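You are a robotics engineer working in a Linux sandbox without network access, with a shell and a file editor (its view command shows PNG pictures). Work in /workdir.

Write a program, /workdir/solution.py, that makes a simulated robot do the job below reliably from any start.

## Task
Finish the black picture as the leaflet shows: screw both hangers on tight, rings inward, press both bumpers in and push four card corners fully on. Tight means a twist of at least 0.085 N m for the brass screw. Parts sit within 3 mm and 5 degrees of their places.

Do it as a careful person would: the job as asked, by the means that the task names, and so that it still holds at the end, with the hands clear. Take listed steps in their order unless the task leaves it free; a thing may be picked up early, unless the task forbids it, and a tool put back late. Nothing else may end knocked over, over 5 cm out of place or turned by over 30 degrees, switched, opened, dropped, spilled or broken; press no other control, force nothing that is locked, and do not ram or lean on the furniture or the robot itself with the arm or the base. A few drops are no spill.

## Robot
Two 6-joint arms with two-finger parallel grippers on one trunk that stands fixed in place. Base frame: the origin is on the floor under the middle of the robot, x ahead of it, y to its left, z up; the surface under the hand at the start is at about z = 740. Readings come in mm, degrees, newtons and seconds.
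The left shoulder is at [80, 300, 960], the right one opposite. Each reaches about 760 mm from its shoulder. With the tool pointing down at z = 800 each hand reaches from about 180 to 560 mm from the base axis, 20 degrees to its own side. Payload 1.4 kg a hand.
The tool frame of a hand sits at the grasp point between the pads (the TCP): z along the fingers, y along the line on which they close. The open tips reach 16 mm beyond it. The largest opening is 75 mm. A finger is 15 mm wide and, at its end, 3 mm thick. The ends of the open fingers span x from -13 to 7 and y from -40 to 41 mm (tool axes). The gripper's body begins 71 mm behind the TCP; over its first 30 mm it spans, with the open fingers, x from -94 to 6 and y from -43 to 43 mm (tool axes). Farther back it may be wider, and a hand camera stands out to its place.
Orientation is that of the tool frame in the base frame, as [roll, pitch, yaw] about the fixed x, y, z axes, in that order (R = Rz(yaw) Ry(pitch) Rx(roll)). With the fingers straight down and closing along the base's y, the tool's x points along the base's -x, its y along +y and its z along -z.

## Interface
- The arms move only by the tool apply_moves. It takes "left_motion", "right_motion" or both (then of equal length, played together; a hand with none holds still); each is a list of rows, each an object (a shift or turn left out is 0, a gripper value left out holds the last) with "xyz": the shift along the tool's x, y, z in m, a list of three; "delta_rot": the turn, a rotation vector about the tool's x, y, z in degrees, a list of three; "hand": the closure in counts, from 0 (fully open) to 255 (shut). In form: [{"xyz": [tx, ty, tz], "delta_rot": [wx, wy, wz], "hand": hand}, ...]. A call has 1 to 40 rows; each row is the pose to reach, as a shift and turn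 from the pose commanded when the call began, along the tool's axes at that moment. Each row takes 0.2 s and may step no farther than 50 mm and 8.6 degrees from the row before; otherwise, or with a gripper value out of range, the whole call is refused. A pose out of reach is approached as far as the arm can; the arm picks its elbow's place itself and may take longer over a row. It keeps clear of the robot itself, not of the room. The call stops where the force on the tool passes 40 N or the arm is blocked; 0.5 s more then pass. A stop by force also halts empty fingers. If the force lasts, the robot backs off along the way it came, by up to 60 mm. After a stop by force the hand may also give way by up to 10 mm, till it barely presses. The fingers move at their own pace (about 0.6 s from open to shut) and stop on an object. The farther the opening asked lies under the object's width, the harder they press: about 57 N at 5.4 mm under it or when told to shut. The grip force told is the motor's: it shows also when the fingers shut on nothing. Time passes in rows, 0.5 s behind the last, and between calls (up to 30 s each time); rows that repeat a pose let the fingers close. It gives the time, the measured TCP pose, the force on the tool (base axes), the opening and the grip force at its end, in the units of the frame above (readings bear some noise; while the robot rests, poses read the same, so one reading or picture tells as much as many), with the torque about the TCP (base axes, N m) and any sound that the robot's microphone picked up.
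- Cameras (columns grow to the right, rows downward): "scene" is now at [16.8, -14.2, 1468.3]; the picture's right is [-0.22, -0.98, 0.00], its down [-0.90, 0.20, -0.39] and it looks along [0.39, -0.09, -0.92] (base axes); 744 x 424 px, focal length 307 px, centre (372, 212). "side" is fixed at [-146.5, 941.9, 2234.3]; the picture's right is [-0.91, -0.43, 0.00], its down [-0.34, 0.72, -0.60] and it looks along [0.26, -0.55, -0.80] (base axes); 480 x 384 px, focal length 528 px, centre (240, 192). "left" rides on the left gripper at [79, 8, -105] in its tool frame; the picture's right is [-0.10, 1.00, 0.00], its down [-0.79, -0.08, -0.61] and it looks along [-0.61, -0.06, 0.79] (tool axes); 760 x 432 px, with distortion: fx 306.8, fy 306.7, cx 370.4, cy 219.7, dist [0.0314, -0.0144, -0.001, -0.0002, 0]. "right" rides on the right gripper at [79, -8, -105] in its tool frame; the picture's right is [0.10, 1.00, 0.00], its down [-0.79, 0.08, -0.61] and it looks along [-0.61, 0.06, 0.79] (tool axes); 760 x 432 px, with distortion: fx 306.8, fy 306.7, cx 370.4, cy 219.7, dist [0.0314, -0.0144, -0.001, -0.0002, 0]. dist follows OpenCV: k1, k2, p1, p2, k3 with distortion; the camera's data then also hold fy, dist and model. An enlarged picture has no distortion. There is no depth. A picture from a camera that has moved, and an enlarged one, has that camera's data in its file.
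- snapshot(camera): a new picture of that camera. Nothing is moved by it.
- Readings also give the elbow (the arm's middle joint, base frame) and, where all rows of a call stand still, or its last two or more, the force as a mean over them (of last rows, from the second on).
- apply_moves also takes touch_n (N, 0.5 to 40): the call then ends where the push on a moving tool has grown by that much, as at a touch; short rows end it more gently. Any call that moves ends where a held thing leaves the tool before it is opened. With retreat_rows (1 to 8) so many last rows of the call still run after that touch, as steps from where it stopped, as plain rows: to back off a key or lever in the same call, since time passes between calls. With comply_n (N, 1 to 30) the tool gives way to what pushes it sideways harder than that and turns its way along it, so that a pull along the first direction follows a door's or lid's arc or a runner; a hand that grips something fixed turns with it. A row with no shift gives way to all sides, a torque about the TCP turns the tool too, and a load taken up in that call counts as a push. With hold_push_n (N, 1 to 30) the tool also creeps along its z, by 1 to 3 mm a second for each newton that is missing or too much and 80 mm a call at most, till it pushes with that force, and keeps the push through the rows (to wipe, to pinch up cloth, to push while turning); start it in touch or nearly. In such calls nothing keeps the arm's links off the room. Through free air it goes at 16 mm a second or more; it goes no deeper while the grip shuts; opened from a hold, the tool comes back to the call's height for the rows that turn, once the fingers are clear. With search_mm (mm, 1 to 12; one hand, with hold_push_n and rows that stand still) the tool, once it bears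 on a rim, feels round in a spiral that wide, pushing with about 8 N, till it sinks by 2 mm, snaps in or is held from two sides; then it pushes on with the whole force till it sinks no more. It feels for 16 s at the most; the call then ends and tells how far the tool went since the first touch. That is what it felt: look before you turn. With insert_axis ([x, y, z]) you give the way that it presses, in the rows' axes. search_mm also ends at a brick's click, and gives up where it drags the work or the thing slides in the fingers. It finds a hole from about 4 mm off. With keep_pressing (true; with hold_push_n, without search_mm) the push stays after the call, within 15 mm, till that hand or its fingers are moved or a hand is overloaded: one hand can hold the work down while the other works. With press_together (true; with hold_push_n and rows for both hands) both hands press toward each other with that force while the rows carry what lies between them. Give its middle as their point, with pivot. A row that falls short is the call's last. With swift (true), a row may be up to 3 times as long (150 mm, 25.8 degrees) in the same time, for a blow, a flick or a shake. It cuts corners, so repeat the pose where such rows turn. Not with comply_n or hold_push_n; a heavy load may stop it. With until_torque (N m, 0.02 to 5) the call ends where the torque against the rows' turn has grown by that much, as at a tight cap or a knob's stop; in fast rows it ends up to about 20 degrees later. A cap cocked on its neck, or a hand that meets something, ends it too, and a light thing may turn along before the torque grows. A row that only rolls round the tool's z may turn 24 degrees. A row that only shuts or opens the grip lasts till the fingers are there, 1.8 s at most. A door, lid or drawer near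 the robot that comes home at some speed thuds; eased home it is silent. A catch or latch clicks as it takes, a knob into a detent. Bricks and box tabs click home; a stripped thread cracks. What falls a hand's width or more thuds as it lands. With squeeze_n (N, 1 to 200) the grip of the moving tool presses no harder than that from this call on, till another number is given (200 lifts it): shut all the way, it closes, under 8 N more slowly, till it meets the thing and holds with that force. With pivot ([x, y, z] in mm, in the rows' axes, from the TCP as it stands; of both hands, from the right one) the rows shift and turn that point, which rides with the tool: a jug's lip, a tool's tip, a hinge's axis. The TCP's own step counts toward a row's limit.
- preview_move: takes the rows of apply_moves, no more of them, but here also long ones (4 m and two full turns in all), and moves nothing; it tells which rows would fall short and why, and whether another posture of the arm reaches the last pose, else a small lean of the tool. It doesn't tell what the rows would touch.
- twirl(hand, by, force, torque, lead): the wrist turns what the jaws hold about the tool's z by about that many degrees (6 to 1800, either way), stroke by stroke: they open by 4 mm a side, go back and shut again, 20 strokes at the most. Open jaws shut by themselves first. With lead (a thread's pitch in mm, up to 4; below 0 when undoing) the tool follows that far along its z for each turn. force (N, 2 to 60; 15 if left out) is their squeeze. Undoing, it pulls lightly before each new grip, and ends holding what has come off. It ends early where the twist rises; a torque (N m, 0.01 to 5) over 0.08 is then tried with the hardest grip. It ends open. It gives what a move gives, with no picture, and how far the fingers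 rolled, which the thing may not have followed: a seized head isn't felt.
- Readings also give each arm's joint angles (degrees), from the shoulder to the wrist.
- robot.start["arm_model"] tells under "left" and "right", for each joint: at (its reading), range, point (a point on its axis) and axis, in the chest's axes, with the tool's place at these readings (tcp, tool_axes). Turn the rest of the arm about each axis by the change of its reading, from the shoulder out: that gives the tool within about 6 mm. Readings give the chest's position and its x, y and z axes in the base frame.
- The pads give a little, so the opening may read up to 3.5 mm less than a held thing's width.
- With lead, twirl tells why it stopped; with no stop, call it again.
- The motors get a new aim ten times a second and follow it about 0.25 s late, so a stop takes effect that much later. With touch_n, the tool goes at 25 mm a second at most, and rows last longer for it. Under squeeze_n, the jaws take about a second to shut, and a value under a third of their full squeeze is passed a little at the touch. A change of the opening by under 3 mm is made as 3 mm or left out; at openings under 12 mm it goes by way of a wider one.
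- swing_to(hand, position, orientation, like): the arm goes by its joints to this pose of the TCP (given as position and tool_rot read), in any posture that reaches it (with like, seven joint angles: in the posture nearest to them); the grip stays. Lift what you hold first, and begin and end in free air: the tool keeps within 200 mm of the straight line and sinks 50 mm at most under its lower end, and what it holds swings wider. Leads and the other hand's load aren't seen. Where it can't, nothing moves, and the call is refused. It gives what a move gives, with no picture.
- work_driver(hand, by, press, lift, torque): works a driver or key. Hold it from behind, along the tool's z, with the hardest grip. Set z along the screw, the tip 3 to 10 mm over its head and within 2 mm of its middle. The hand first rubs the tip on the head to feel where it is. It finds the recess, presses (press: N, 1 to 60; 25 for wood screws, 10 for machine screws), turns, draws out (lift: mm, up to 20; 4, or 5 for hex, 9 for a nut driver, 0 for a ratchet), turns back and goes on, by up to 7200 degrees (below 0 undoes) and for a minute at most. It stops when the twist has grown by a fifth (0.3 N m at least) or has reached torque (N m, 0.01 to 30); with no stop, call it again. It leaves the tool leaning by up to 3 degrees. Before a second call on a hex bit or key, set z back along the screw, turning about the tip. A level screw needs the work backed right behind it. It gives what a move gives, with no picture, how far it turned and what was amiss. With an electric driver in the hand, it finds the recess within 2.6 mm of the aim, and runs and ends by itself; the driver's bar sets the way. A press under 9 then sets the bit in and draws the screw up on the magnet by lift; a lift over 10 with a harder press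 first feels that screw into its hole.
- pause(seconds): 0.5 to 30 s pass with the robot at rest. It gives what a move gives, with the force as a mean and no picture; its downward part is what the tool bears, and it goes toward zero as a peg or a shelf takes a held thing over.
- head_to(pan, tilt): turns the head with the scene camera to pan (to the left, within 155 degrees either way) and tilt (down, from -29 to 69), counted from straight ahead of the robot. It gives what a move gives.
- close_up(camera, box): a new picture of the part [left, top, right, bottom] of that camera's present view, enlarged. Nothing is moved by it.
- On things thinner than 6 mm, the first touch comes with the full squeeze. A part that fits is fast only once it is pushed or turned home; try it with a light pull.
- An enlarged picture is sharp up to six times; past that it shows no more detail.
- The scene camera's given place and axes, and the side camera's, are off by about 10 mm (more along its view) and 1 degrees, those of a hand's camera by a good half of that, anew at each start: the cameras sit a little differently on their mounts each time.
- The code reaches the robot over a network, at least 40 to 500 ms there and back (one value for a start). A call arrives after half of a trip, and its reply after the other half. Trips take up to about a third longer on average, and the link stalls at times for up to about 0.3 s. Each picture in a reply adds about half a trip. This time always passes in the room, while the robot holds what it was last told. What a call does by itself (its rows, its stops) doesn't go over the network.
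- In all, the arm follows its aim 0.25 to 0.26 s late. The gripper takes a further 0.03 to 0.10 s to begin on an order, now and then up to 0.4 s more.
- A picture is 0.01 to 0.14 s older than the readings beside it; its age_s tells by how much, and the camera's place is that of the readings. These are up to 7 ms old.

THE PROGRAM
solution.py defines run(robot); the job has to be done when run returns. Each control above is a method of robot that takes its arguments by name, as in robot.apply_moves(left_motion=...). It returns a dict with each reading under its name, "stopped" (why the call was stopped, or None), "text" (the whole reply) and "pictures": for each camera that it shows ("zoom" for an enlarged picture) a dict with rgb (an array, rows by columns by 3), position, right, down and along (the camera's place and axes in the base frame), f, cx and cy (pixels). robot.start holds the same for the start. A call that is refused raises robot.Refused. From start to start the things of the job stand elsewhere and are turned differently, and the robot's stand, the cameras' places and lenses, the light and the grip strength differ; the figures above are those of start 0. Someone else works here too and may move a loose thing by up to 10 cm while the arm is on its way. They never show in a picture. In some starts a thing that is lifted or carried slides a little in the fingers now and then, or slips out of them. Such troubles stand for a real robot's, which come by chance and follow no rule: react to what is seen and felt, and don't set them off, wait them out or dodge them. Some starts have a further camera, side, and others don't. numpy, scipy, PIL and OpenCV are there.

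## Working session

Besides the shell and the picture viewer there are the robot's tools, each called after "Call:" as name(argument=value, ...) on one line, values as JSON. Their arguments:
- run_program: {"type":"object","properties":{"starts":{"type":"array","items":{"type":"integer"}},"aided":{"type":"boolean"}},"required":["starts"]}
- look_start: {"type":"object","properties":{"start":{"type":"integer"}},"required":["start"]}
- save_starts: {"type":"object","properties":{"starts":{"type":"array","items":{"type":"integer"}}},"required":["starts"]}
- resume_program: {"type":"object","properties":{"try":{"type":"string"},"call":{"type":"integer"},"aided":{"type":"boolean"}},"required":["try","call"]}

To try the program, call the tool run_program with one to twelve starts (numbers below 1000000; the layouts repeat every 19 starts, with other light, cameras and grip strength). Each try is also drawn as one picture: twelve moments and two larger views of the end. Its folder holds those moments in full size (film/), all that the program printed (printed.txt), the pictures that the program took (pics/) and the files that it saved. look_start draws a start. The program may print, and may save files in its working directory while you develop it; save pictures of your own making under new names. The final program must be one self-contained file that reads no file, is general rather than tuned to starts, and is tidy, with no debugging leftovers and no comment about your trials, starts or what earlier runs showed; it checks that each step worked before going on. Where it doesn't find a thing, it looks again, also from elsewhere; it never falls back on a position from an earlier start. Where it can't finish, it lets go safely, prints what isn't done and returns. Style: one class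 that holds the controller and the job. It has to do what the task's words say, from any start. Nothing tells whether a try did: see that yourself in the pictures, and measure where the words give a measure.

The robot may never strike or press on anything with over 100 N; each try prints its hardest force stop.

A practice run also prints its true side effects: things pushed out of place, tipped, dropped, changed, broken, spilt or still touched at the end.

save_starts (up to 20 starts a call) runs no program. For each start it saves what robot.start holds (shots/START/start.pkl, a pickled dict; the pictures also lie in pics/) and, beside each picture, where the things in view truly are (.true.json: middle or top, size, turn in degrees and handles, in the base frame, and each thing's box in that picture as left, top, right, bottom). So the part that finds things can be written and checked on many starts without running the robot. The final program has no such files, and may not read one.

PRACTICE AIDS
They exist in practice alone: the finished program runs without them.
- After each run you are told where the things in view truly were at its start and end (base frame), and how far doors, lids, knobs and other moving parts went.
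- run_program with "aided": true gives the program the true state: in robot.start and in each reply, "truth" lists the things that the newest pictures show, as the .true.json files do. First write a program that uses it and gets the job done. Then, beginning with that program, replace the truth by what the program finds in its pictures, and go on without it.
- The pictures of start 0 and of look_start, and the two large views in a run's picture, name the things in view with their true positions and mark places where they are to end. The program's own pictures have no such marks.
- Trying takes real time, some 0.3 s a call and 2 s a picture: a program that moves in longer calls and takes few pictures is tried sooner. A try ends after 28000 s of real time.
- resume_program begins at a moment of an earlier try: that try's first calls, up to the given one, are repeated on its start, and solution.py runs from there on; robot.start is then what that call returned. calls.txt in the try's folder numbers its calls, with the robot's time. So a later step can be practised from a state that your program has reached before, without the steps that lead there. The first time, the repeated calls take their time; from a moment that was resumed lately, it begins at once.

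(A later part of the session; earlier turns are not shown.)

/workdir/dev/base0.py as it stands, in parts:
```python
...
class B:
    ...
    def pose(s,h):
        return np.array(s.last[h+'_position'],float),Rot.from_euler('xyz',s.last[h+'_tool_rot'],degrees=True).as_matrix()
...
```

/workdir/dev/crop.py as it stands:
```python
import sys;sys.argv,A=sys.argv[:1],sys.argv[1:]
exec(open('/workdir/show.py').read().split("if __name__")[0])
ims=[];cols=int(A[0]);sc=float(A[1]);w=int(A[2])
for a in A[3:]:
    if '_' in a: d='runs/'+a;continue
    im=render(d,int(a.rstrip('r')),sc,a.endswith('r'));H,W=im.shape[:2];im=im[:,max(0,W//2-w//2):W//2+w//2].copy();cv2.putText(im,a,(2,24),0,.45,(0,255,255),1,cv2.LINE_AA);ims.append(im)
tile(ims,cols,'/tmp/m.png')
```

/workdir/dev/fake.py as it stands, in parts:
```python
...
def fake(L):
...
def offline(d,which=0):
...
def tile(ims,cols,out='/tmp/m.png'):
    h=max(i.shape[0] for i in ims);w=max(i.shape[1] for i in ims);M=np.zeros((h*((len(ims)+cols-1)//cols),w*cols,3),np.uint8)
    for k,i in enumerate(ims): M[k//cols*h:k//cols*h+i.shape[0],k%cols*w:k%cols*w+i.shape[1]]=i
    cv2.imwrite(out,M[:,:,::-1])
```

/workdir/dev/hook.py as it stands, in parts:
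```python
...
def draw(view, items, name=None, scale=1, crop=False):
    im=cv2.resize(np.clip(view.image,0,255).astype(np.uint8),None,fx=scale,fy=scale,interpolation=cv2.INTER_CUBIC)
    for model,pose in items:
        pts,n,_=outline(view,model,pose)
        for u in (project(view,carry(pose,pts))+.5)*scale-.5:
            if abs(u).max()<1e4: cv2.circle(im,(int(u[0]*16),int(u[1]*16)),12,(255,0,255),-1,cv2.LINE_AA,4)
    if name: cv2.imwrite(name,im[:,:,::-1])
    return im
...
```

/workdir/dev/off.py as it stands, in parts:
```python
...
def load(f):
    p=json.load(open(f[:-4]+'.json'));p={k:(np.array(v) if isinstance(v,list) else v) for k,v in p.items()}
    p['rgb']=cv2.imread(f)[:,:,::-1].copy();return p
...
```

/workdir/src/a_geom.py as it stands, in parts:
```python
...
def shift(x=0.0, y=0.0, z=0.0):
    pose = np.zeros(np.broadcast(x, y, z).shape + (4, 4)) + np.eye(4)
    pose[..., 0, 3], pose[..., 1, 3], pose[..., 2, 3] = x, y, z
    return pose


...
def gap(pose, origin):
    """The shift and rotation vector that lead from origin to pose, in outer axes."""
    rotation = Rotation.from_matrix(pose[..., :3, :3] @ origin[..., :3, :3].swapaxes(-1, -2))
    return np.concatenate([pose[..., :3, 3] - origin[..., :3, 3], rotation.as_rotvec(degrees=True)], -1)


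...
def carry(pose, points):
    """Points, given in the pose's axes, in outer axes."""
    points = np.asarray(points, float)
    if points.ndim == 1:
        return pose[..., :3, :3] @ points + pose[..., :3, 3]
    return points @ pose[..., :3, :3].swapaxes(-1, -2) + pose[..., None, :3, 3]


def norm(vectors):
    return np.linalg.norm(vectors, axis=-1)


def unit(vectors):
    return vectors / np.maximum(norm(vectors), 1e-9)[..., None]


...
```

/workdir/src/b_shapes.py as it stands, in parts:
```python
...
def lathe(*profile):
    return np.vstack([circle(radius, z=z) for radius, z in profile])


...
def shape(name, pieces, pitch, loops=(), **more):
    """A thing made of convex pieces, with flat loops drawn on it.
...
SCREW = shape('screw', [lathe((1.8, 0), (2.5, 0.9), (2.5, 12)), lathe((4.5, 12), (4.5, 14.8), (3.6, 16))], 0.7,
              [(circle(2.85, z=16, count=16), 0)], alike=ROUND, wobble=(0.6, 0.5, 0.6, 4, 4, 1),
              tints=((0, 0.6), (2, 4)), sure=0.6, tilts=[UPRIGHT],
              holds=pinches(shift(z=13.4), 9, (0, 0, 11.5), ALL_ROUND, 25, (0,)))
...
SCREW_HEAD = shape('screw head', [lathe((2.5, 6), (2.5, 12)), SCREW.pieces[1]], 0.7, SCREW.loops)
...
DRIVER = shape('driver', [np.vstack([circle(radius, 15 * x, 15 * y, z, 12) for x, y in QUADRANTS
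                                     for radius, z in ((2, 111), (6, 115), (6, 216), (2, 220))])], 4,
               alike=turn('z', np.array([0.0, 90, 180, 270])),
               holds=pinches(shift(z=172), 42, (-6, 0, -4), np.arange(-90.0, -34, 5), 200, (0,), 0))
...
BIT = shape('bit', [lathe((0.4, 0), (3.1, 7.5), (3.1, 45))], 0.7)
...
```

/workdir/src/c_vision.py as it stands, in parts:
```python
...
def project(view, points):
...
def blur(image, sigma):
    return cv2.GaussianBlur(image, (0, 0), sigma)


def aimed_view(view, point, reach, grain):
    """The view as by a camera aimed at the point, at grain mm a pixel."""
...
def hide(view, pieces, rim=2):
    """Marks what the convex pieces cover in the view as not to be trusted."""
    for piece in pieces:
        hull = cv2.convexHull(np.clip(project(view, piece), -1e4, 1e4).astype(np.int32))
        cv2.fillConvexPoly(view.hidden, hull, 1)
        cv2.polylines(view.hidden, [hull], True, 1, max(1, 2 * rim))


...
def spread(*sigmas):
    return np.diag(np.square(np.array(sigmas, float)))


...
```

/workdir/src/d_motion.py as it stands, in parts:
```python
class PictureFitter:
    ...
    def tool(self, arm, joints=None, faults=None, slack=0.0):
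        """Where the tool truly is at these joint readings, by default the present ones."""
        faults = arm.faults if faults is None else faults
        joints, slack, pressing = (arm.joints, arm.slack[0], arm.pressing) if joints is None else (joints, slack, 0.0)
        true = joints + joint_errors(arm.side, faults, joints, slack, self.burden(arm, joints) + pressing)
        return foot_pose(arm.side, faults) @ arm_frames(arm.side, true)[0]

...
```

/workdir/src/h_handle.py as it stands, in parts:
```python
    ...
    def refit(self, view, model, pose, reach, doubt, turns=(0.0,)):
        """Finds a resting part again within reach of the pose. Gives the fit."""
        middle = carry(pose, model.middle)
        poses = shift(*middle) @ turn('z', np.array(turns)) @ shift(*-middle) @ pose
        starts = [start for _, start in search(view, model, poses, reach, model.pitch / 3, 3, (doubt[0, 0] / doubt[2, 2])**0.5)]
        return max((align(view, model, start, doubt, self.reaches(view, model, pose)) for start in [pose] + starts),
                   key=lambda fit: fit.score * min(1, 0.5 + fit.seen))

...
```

View /tmp/m.png

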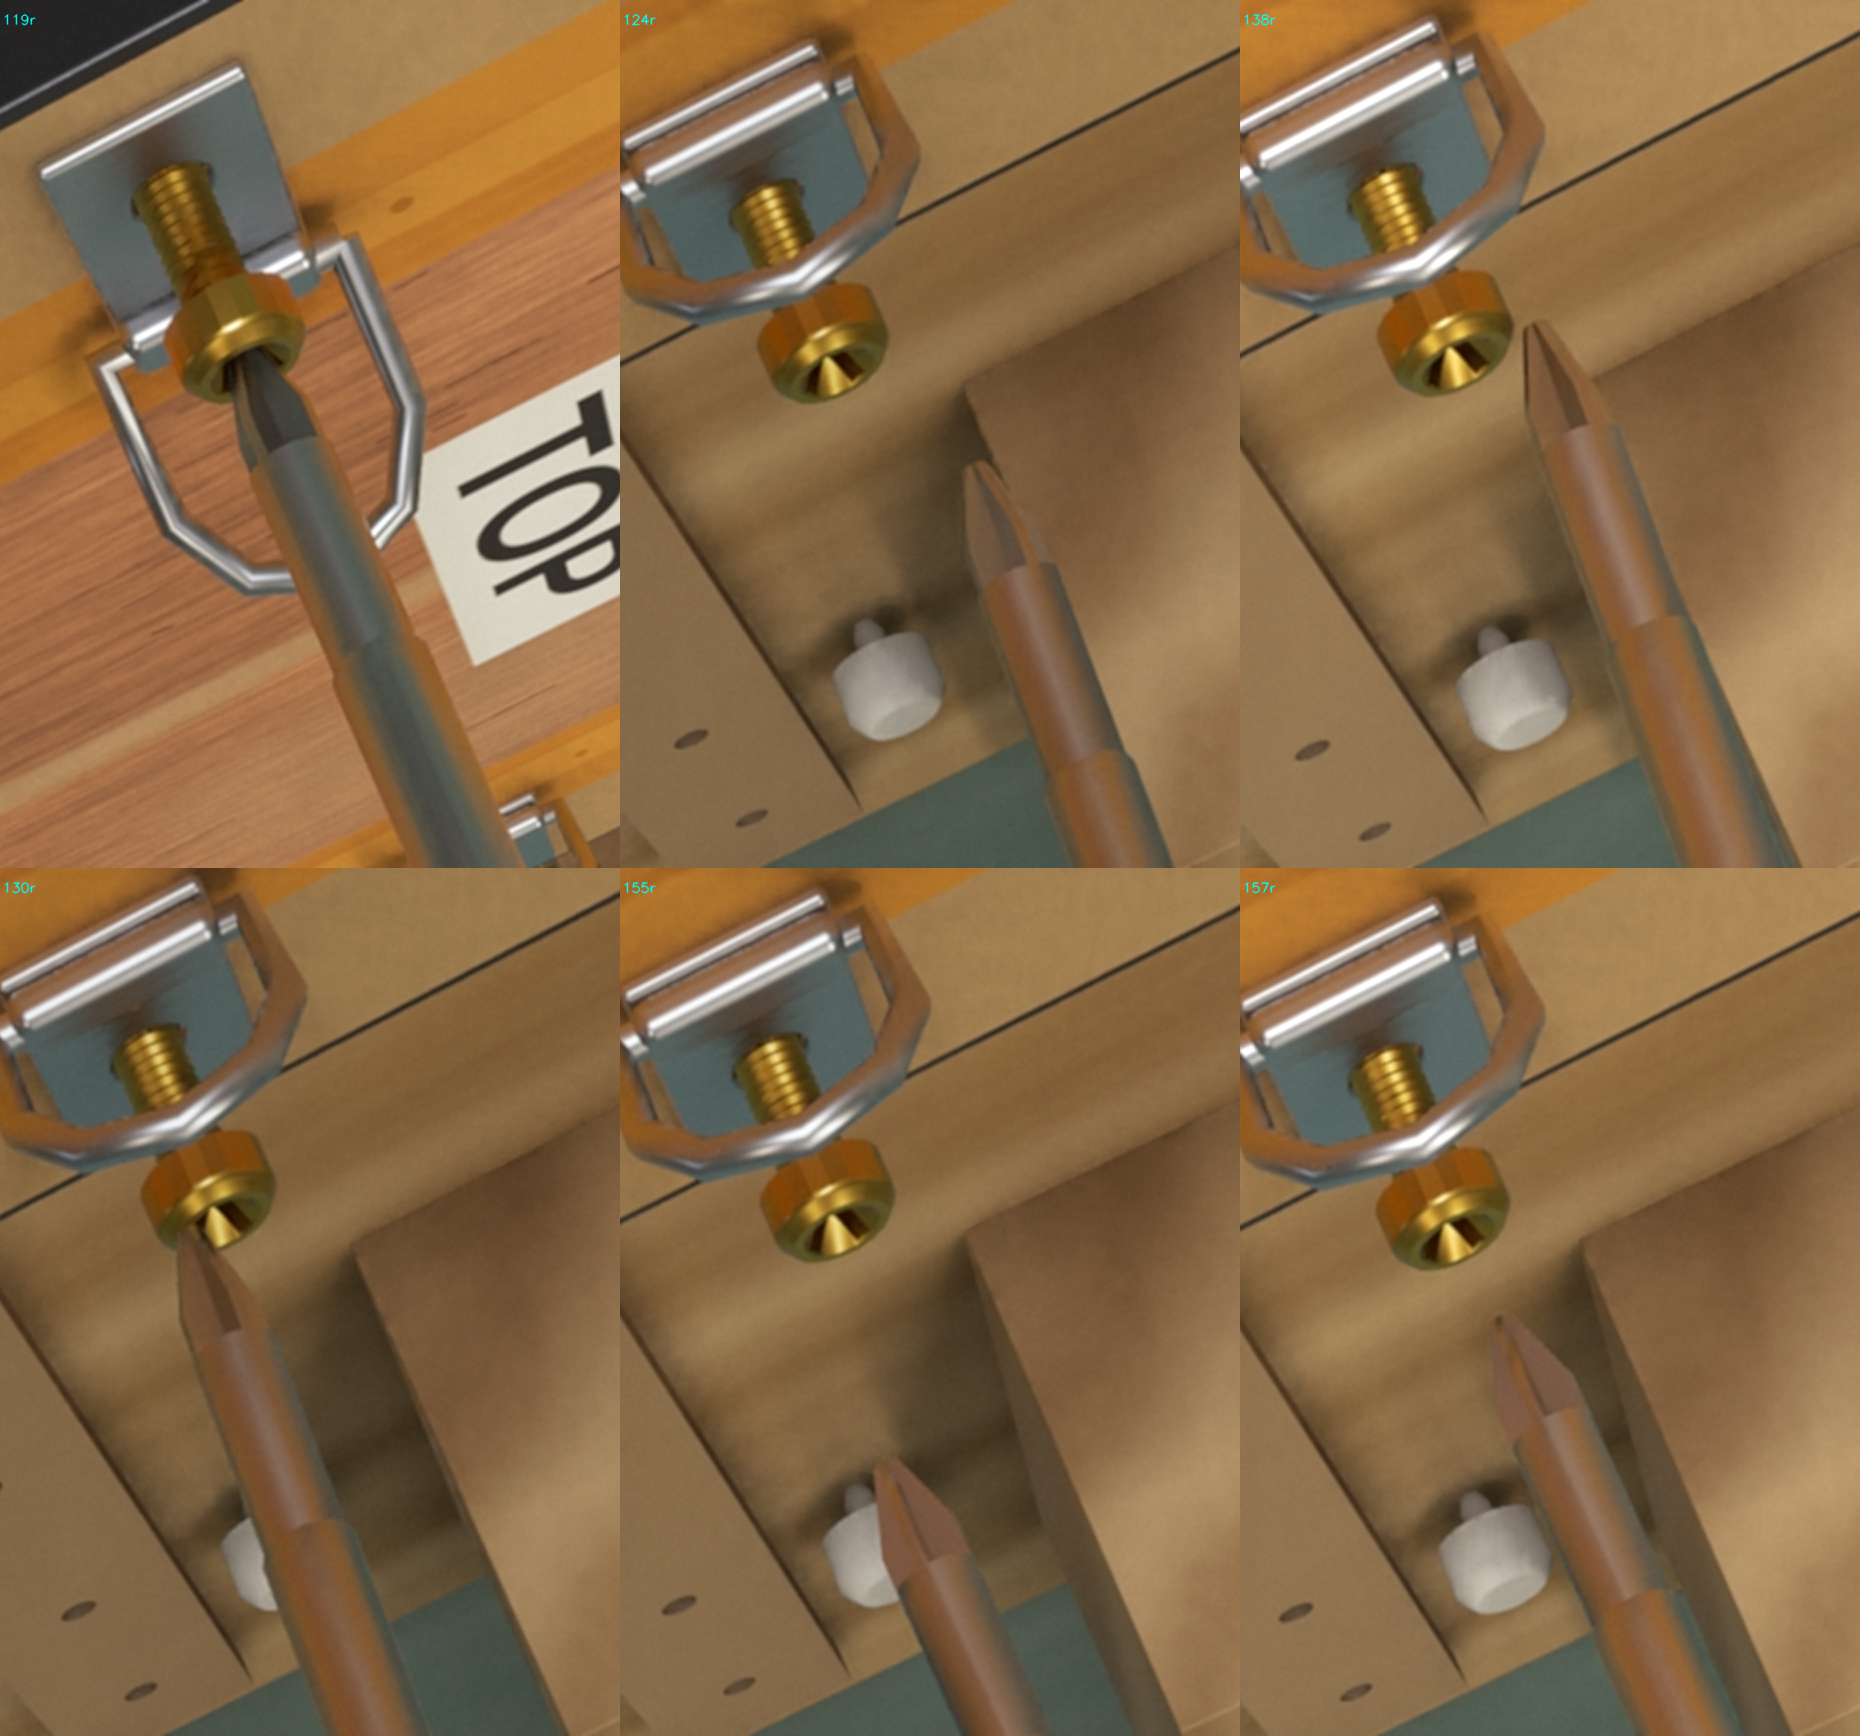

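```bash
cd /workdir; cat dev/hook.py | head -80; cat dev/full.py; python3 - <<'E'
import pickle
exec(open('/workdir/dev/fake.py').read())
V=pickle.load(open('/workdir/runs/040_start8/views.pkl','rb'))
print({k:(v if k!='fits' else [(f[0],f[2:]) for f in v]) for k,v in V[126].items()})
E
```

```text
import sys, time, pickle, traceback
np.set_printoptions(precision=2, suppress=True, linewidth=220)
class Spy:
    def __init__(s, robot):
        s._r = robot; s.start = robot.start; s.Refused = robot.Refused; s.n = 0; s.truth = {}; s.clock = robot.start.get('clock', 0); s.things = robot.start.get('truth', [])
    def __getattr__(s, name):
        f = getattr(s._r, name)
        def g(**k):
            r = f(**k); s.n += 1; s.clock = r.get('clock', s.clock)
            if r.get('truth'): s.things = r['truth']
            if name not in ('snapshot', 'close_up'):
                for l in r['text'].split('\n'):
                    if 'stops so far' not in l and not l.startswith(('left_', 'right_', 'clock', 'chest', 'head', 'left joints', 'right joints')): print(f'   >> #{s.n}', l[:260])
            return r
        return g
VIEWS = []
_look = PictureFitter.look
def look(self, arm=None, points=None):
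    v = _look(self, arm, points); v.index = len(VIEWS)
    VIEWS.append(dict(call=self.robot.n, arm=arm and arm.name, pose=v.pose.copy(), tool=self.tool(arm) if arm else None, opening=arm and arm.opening, by=sys._getframe(1).f_code.co_name, fits=[]))
    return v
PictureFitter.look = look
MOVES = []
_send = PictureFitter.send
def send(self, arm, aims, *a, **k):
    j0, a0 = arm.joints, arm.aim; r = _send(self, arm, aims, *a, **k)
    MOVES.append(dict(call=self.robot.n, side=arm.side, j0=j0, a0=a0, aims=aims, j1=arm.joints, raw=self.reply.get(arm.name + '_joint angles'), by=sys._getframe(2).f_code.co_name)); return r
PictureFitter.send = send
def state(job):
    return {k: v for k, v in job.__dict__.items() if k not in ('robot', 'reply')}
def checkpoint(job, tag=''):
    pickle.dump(state(job), open(f'state_{job.robot.n}.pkl', 'wb')); print(f'== checkpoint {tag} call {job.robot.n} t={job.robot.clock}')
def tell(job, *names):
    for t in job.robot.things:
        if any(n in t['name'] for n in names): print('   truth', t['name'], t['centre'], t.get('yaw'), t.get('tilt'), t.get('now', ''), t.get('axis', ''))
def run(robot):
    out = sys.stdout; sys.stdout = open('out.txt', 'w', buffering=1); t0 = time.time()
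    spy = Spy(robot)
    try: experiment(spy)
    except Exception: traceback.print_exc(file=sys.stdout); print('EXC', file=out)
    print('wall', time.time() - t0, 'cpu', time.process_time(), 'views', len(VIEWS))
    pickle.dump(VIEWS, open('views.pkl', 'wb')); pickle.dump(MOVES, open('moves.pkl', 'wb'))
def draw(view, items, name=None, scale=1, crop=False):
    im=cv2.resize(np.clip(view.image,0,255).astype(np.uint8),None,fx=scale,fy=scale,interpolation=cv2.INTER_CUBIC)
    for model,pose in items:
        pts,n,_=outline(view,model,pose)
        for u in (project(view,carry(pose,pts))+.5)*scale-.5:
            if abs(u).max()<1e4: cv2.circle(im,(int(u[0]*16),int(u[1]*16)),12,(255,0,255),-1,cv2.LINE_AA,4)
    if name: cv2.imwrite(name,im[:,:,::-1])
    return im
_align = align
def align(view, model, *a, **k):
    f = _align(view, model, *a, **k)
    if getattr(view, 'index', 1e9) < len(VIEWS): VIEWS[view.index]['fits'].append((model.name, inverse(view.pose) @ f.pose, f.score))
    return f
def resume(robot, path, call=None):
    job = PictureFitter.__new__(PictureFitter); job.robot = robot
    job.__dict__.update(pickle.load(open('/workdir/runs/' + path, 'rb')))
    M = {m.name: m for m in globals().values() if isinstance(m, Record) and hasattr(m, 'pieces')}
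    for p in job.parts + [job.driver]:
        if hasattr(p, 'model'): p.model = M[p.model.name]
    for a in job.arms: a.__dict__.setdefault('weight', 0)
    job.__dict__.setdefault('random',np.random.default_rng(0))
    robot.n = call or int(path.split('_')[-1][:-4])
    job.take_in(robot.pause(seconds=0.5))
    return job
def report(job,arm):
    print(arm.name,'faults',arm.faults,'stiction',arm.stiction)
    for s in arm.sightings: print('   ',s.joints,gap(job.tool(arm,s.joints,None,s.slack)@job.camera(arm)@s.seen,s.place))
    if arm.finger_sighting: print('   fingers',gap(job.camera(arm)@arm.finger_sighting.seen,np.eye(4)))
KINDS={'corner protector':CORNER,'strap hanger':HANGER,'brass screw':SCREW,'wall bumper':BUMPER}
FRAMES=[(350,-66),(500,-66),(550,-66),(550,34),(500,-116),(550,-66),(350,-116),(500,-16),(450,-166),(500,-66),(400,-16),(400,-66),(400,-66),(400,-166),(450,-16),(500,-116),(400,-16),(400,34),(350,-66)]
def true_parts(job,layout,things=None):
    import glob,json
    G=job.picture@inverse(shift(*FRAMES[layout],824));job.gauge=G
    T=things or {(t['name'],tuple(t['centre'])):t for f in glob.glob(f'/workdir/shots/{layout}/pics/*.true.json') for t in json.load(open(f))['things']}.values()
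    job.parts=[]
    for t in sorted(T,key=lambda t:(t['name'],t['centre'])):
STAGES='msbc';MAXT=8
def skipped(job,step,part): return {'mount_hanger':'m','tighten':'s','fit_bumper':'b','fit_corner':'c'}[step.__name__] not in STAGES
def trouble_seen(job):
    print('TROUBLE');checkpoint(job);job.troubles=getattr(job,'troubles',0)+1
    if job.troubles>=MAXT: raise KeyError('too many troubles')
def experiment(robot):
    job=PictureFitter(robot)
    try: job.run()
    finally:
        checkpoint(job)
        for p in job.parts: print('FINAL',p.name,None if p.pose is None else job.offset(p),p.setbacks);true_offset(job,p)
{'call': 279, 'arm': 'left', 'pose': array([[  0.91,  -0.39,  -0.16, 498.69],
       [ -0.18,  -0.02,  -0.98,   1.42],
       [  0.38,   0.92,  -0.08, 958.92],
       [  0.  ,   0.  ,   0.  ,   1.  ]]), 'tool': array([[   0.31,    0.94,    0.12,  485.32],
       [   0.63,   -0.11,   -0.77, -111.06],
       [  -0.71,    0.32,   -0.63,  947.14],
       [   0.  ,    0.  ,    0.  ,    1.  ]]), 'opening': 75.1, 'by': 'look_at', 'fits': [('bit', (np.float64(0.326747051736444),)), ('bit', (np.float64(0.5245907923609402),)), ('screw head', (np.float64(0.15691083130588693),)), ('screw head', (np.float64(0.5905887579056301),))]}
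```

```bash
cd /workdir; cat > dev/t45.py <<'E'
exec(open('/workdir/dev/fake.py').read())
NEW=shape('bit', [lathe((0.7, 0), (2.6, 6.5), (2.6, 23.5)), lathe((3, 23.5), (3, 50))], 0.7)
run=sys.argv[1]
job,get=offline(run,-1)
V=pickle.load(open(f'/workdir/runs/{run}/views.pkl','rb'))
ims=[]
for i,v in enumerate(V):
    F=[f for f in v['fits'] if f[0]=='bit']
    if not F or not int(sys.argv[2])<=i<int(sys.argv[3]): continue
    view=get(i);p=view.pose@F[0][1]
    a,b=[job.refit(view,m,p,10,spread(3,3,3,.7,.7,1)) for m in (BIT,NEW)]
    print(i,v['arm'],round(a.score,2),round(b.score,2),gap(b.pose,a.pose)[:3])
    im=draw(view,[(NEW,b.pose)]);c=project(view,carry(b.pose,(0,0,15))).astype(int);x=np.clip(c[0]-110,0,im.shape[1]-220);y=np.clip(c[1]-150,0,im.shape[0]-300)
    im=im[y:y+300,x:x+220].copy();cv2.putText(im,f'{i} {b.score:.2f}',(2,12),0,.45,(255,255,0),1,cv2.LINE_AA);ims.append(im)
tile(ims,8)
E
python3 dev/t45.py 040_start8 123 163
```

```text
123 None 0.62 0.53 [0.33 0.24 0.14]
124 left 0.41 0.47 [-0.47 -1.03  2.01]
125 None 0.64 0.58 [ 0.15  0.33 -0.1 ]
126 left 0.52 0.46 [ 0.07 -0.54  0.58]
127 None 0.57 0.55 [-0.12 -0.03  0.08]
128 left 0.4 0.43 [-0.08 -0.62  0.16]
129 left 0.57 0.48 [0.1  0.4  0.33]
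130 left 0.39 0.42 [-0.09 -0.21  0.71]
131 None 0.64 0.52 [-0.09  0.66 -0.71]
132 left 0.44 0.42 [-7.27 -1.72  2.95]
133 None 0.58 0.51 [ 0.46 -0.23  0.28]
134 left 0.4 0.49 [-0.29 -1.19  0.64]
135 None 0.61 0.56 [0.24 0.18 0.27]
136 left 0.48 0.41 [-0.23  0.05  0.59]
137 None 0.61 0.53 [-0.3   0.62 -0.65]
138 left 0.57 0.5 [ 0.26  2.53 -4.92]
139 None 0.52 0.57 [0.38 0.19 0.22]
140 left 0.56 0.43 [ 0.49 -1.25  0.21]
141 None 0.57 0.54 [ 3.75 -1.52  3.58]
142 left 0.43 0.47 [-0.1  -0.85  0.24]
143 None 0.63 0.53 [-0.07  0.76 -0.63]
144 left 0.48 0.43 [-0.34 -0.37  0.85]
145 None 0.66 0.55 [0.72 0.07 0.28]
146 left 0.51 0.49 [-0.06  0.02  0.34]
147 None 0.66 0.55 [0.55 0.14 0.25]
148 left 0.53 0.44 [-0.04  0.41  0.21]
149 None 0.55 0.52 [-1.55  0.6  -1.09]
150 left 0.4 0.47 [-0.13 -0.5   0.73]
154 None 0.7 0.62 [0.08 0.01 0.22]
155 left 0.62 0.37 [ 2.46  1.37 -0.13]
156 None 0.69 0.61 [0.52 0.06 0.52]
157 left 0.57 0.47 [ 0.63  0.31 -0.03]
158 None 0.65 0.62 [0.12 0.12 0.3 ]
159 left 0.61 0.55 [-6.48 -2.88 -0.37]
160 left 0.54 0.44 [ 0.64 -1.34 -1.08]
161 left 0.66 0.57 [-0.5   0.07 -0.13]
162 left 0.62 0.49 [ 5.01  2.81 -2.5 ]
```

View /tmp/m.png

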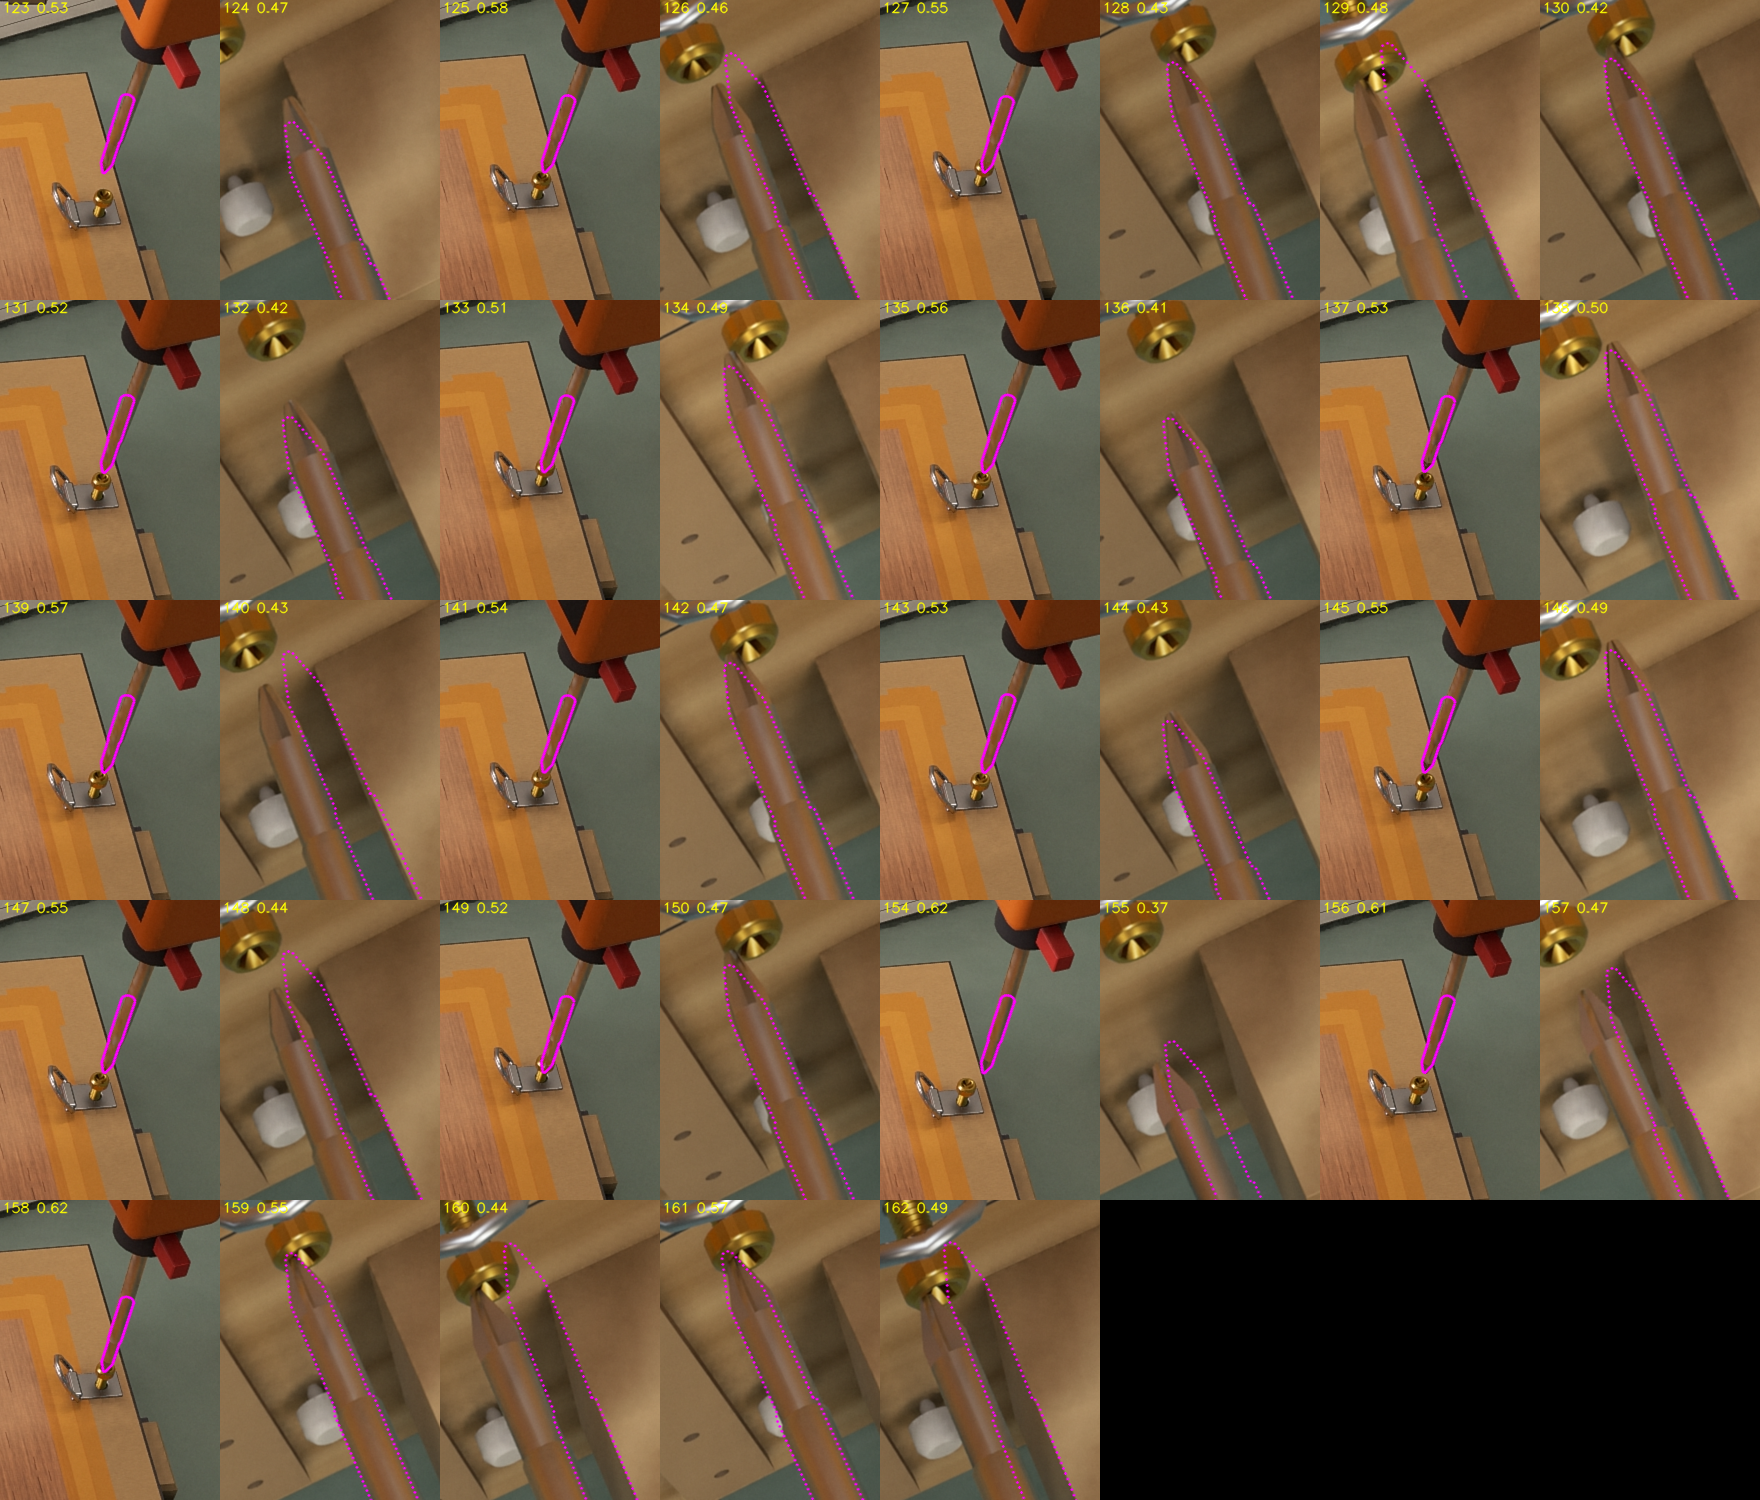

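```bash
cd /workdir; grep -h "  driver \[" runs/040_start*/out.txt; for s in 8 7 6 17; do grep "  driver \[" runs/040_start$s/out.txt | sed -n 2p | sed 's/.* v //' | cut -d' ' -f1 | sed "s/^/040_start$s /"; done | tr '\n' ' ' > /tmp/a; python3 dev/crop.py 2 1 760 $(cat /tmp/a)
```

```text
   driver [-1.66 -0.55  0.57 -0.26 -0.09  0.21] 0.73 v 169 -50.0
   driver [-0.02  0.38  2.18  0.02  0.1   0.1 ] 0.76 v 170 -50.0
   driver [ 0.67  0.89  2.57 -0.38 -0.19  1.05] 0.89 v 225 -35.0
   driver [-0.67 -0.11  1.89 -0.14 -0.1   0.49] 0.89 v 226 -35.0
   driver [ 1.03  2.16  2.22 -0.06 -0.06  0.96] 0.84 v 115 -60.0
   driver [-0.63  0.79  1.25  0.02 -0.04  1.06] 0.78 v 116 -60.0
   driver [ 0.15  2.98  2.59 -0.62 -0.13  0.8 ] 0.82 v 127 -60.0
   driver [-0.4  -0.61  1.13 -0.15 -0.09  0.6 ] 0.78 v 128 -60.0
   driver [ 0.52  2.28  2.35 -0.25 -0.12  1.1 ] 0.84 v 139 -60.0
   driver [-0.17  0.11  1.72 -0.03 -0.1   1.25] 0.84 v 140 -60.0
   driver [ 0.45  2.2   2.5  -0.49 -0.12  1.11] 0.87 v 168 -60.0
   driver [ 1.79 -0.97  0.53 -0.17  0.18 -0.11] 0.65 v 169 -60.0
   driver [ 1.46  2.78  2.17 -0.52 -0.03  1.11] 0.83 v 206 -60.0
   driver [ 0.26  0.17  1.49 -0.09 -0.07  1.05] 0.8 v 207 -60.0
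   driver [-0.64 -0.38  4.07 -0.42 -0.06 -0.42] 0.91 v 108 -45.0
   driver [ 1.22  0.84  0.08 -0.02 -0.1   0.54] 0.7 v 109 -45.0
   driver [ 3.16  0.77  1.2  -0.66  0.13 -0.25] 0.56 v 152 -45.0
   driver [ 3.04  0.09  1.34 -0.29 -0.08  0.48] 0.68 v 153 -45.0
```

View /tmp/m.png

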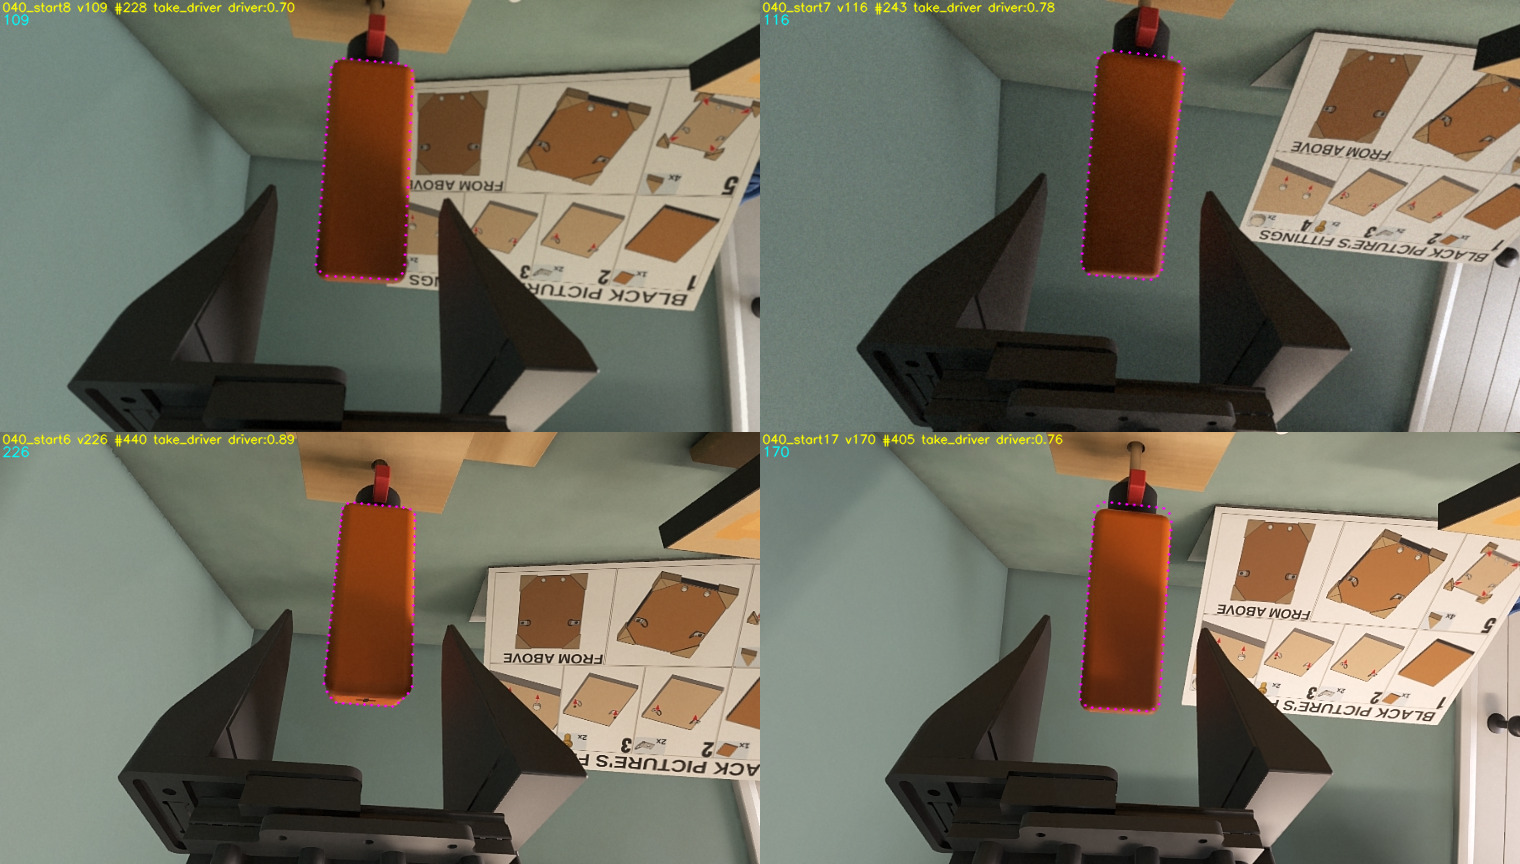

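```bash
cd /workdir; cat > dev/t46.py <<'E'
exec(open('/workdir/dev/fake.py').read())
BIT=shape('bit', [lathe((0.7, 0), (2.6, 6.5), (2.6, 23.5)), lathe((3, 23.5), (3, 40))], 0.7)
def change_between(a,b):
    ratio=np.log(blur(a.image,1.2)+10)-np.log(blur(b.image,1.2)+10)
    small=np.clip(128+200*ratio[::4,::4],0,255).astype(np.uint8)
    ratio-=(cv2.resize(cv2.medianBlur(small,31),ratio.shape[1::-1]).astype(np.float32)-128)/200
    ratio-=0.6*ratio.mean(2,keepdims=True)
    p=(ratio**2).sum(2)
    return p/(p+max(0.015**2,6*np.median(p)))
def sil(near,pose,rim=0):
    v=Record(**near.__dict__);v.hidden=np.zeros(near.hidden.shape,np.uint8);hide(v,[carry(pose,p) for p in BIT.pieces],rim);return v.hidden>0
def moved(before,view,poses,reach):
    g=0.2;c=carry(poses[1],(0,0,14));a,b=[aimed_view(v,c,22+reach,g) for v in (before,view)]
    ch=change_between(a,b)*~a.hidden*~b.hidden
    old,new=[sil(b,p) for p in poses];band=(sil(b,poses[0],10)|sil(b,poses[1],10))&~(old|new)
    n=int(reach/g);x=(old^new)[n:-n,n:-n];band=band[n:-n,n:-n]
    T=(x/max(x.sum(),1)-band/band.sum()).astype(np.float32)
    S=cv2.matchTemplate(ch.astype(np.float32),T,cv2.TM_CCORR);_,s,_,(u,v)=cv2.minMaxLoc(S)
    step=b.pose[:3,:2]@(np.array([u,v])-n)*g
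    return s,step,b,ch
run=sys.argv[1];ims=[]
V=pickle.load(open(f'/workdir/runs/{run}/views.pkl','rb'));MV=pickle.load(open(f'/workdir/runs/{run}/moves.pkl','rb'))
job,get=offline(run,int(sys.argv[2]));arm=[a for a in job.arms if a.held][0];arm.held.model=DRIVER
def bit(i): return job.tool(arm,[m for m in MV if m['call']<=V[i]['call'] and m['side']==arm.side][-1]['j1'])@arm.grip
for pair in sys.argv[3:]:
    i,*js=map(int,pair.split(','))
    for j in js:
        a,b=get(i),get(j);d=gap(b.pose,a.pose);b.pose=a.pose
        s,step,near,ch=moved(a,b,[bit(i),bit(j)],14)
        sc=min((p for p in job.parts if p.model is SCREW),key=lambda p:norm((job.picture@p.seat-bit(j))[:3,3]));sp=job.picture@sc.seat
        f=job.refit(b,SCREW_HEAD,sp,12,spread(3,3,3,.7,.7,1))
        sight=unit(sp[:3,3]-b.pose[:3,3]);lv=unit(np.cross(sight,(0,0,1)));A=np.array([lv,np.cross(sight,lv)])
        print(i,j,V[j]['arm'],round(s,2),A@step,'screw',A@(f.pose-sp)[:3,3],round(f.score,2),'moved',(bit(j)-bit(i))[:3,3],'cam',d[:3])
        for img in (near.image,np.dstack([ch*255]*3)):
            near.image=img;im=draw(near,[(BIT,shift(*step)@bit(j))])[40:-40,80:-80].copy();cv2.putText(im,f'{i},{j} {s:.2f}',(2,12),0,.45,(255,255,0),1,cv2.LINE_AA);ims.append(im)
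tile(ims,8)
E
ls runs/040_start8/state*; grep checkpoint runs/040_start8/out.txt; python3 dev/t46.py 040_start8 318 124,126,128 138,130,132,134,136,140,142,148 155,157,159 123,125,127,141,149
```

```text
runs/040_start8/state_317.pkl
runs/040_start8/state_392.pkl
runs/040_start8/state_451.pkl
runs/040_start8/state_47.pkl
runs/040_start8/state_533.pkl
== checkpoint  call 47 t=102.1
== checkpoint  call 317 t=541.7
== checkpoint  call 392 t=662.5
== checkpoint  call 451 t=755.9
== checkpoint  call 533 t=896.6Traceback (most recent call last):
  File "/workdir/dev/t46.py", line 23, in <module>
    job,get=offline(run,int(sys.argv[2]));arm=[a for a in job.arms if a.held][0];arm.held.model=DRIVER
            ~~~~~~~^^^^^^^^^^^^^^^^^^^^^^
  File "<string>", line 27, in offline
FileNotFoundError: [Errno 2] No such file or directory: '/workdir/runs/040_start8/state_318.pkl'
```

```bash
cd /workdir; python3 dev/t46.py 040_start8 317 124,126,128 138,130,132,134,136,140,142,148 132,140 123,125,127,141,149,137,145
```

```text
124 126 left 0.5 [-3.48  8.45] screw [3.15 1.28] 0.59 moved [-4.96 -0.   -7.45] cam [ 0.  -0.1 -0. ]
124 128 left 0.52 [-3.19  7.72] screw [3.09 7.91] 0.17 moved [ -8.49   1.56 -10.79] cam [-0.24 -0.18 -0.15]
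138 130 left 0.47 [-3.67  6.17] screw [2.62 9.41] 0.27 moved [-7.95  2.13  0.64] cam [-0.05 -0.68  0.23]
138 132 left 0.45 [-3.81  6.08] screw [2.74 2.03] 0.65 moved [-7.56  2.43  9.45] cam [-0.05 -0.58  0.23]
138 134 left 0.55 [-3.51  5.8 ] screw [2.75 1.86] 0.64 moved [-10.06   4.01   1.01] cam [-0.15 -0.38  0.14]
138 136 left 0.45 [-3.64  6.16] screw [2.77 1.71] 0.62 moved [-8.89  2.95 10.13] cam [-0.   -0.3   0.19]
138 140 left 0.52 [-3.82  5.65] screw [2.8  1.42] 0.63 moved [-5.56 -0.34  4.79] cam [-0.19  0.11  0.  ]
138 142 left 0.5 [-3.49  6.26] screw [2.53 8.04] 0.2 moved [-8.42  2.41  0.63] cam [-0.29  0.21  0.  ]
138 148 left 0.54 [-3.91  5.39] screw [2.85 1.21] 0.65 moved [-5.33  0.02  5.68] cam [-0.15  0.39  0.06]
132 140 left 0.41 [-4.03  4.68] screw [2.42 0.81] 0.62 moved [ 2.   -2.77 -4.65] cam [-0.14  0.69 -0.23]
123 125 None 0.39 [-2.06 11.63] screw [-0.15  0.33] 0.68 moved [-4.96 -0.   -7.45] cam [0. 0. 0.]
123 127 None 0.37 [-2.17  6.82] screw [-0.14  0.23] 0.53 moved [ -8.49   1.56 -10.79] cam [0. 0. 0.]
123 141 None 0.38 [-2.36  5.62] screw [-0.16  0.31] 0.55 moved [ -8.96   1.85 -10.8 ] cam [0. 0. 0.]
123 149 None 0.36 [-1.66  5.81] screw [-0.15  0.2 ] 0.51 moved [-10.07   2.43 -10.7 ] cam [0. 0. 0.]
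123 137 None 0.32 [ -0.21 -12.77] screw [-0.11  0.23] 0.7 moved [ -0.54  -0.56 -11.43] cam [0. 0. 0.]
123 145 None 0.33 [ -0.08 -13.66] screw [-0.12  0.24] 0.69 moved [ -0.37  -0.16 -11.63] cam [0. 0. 0.]
```

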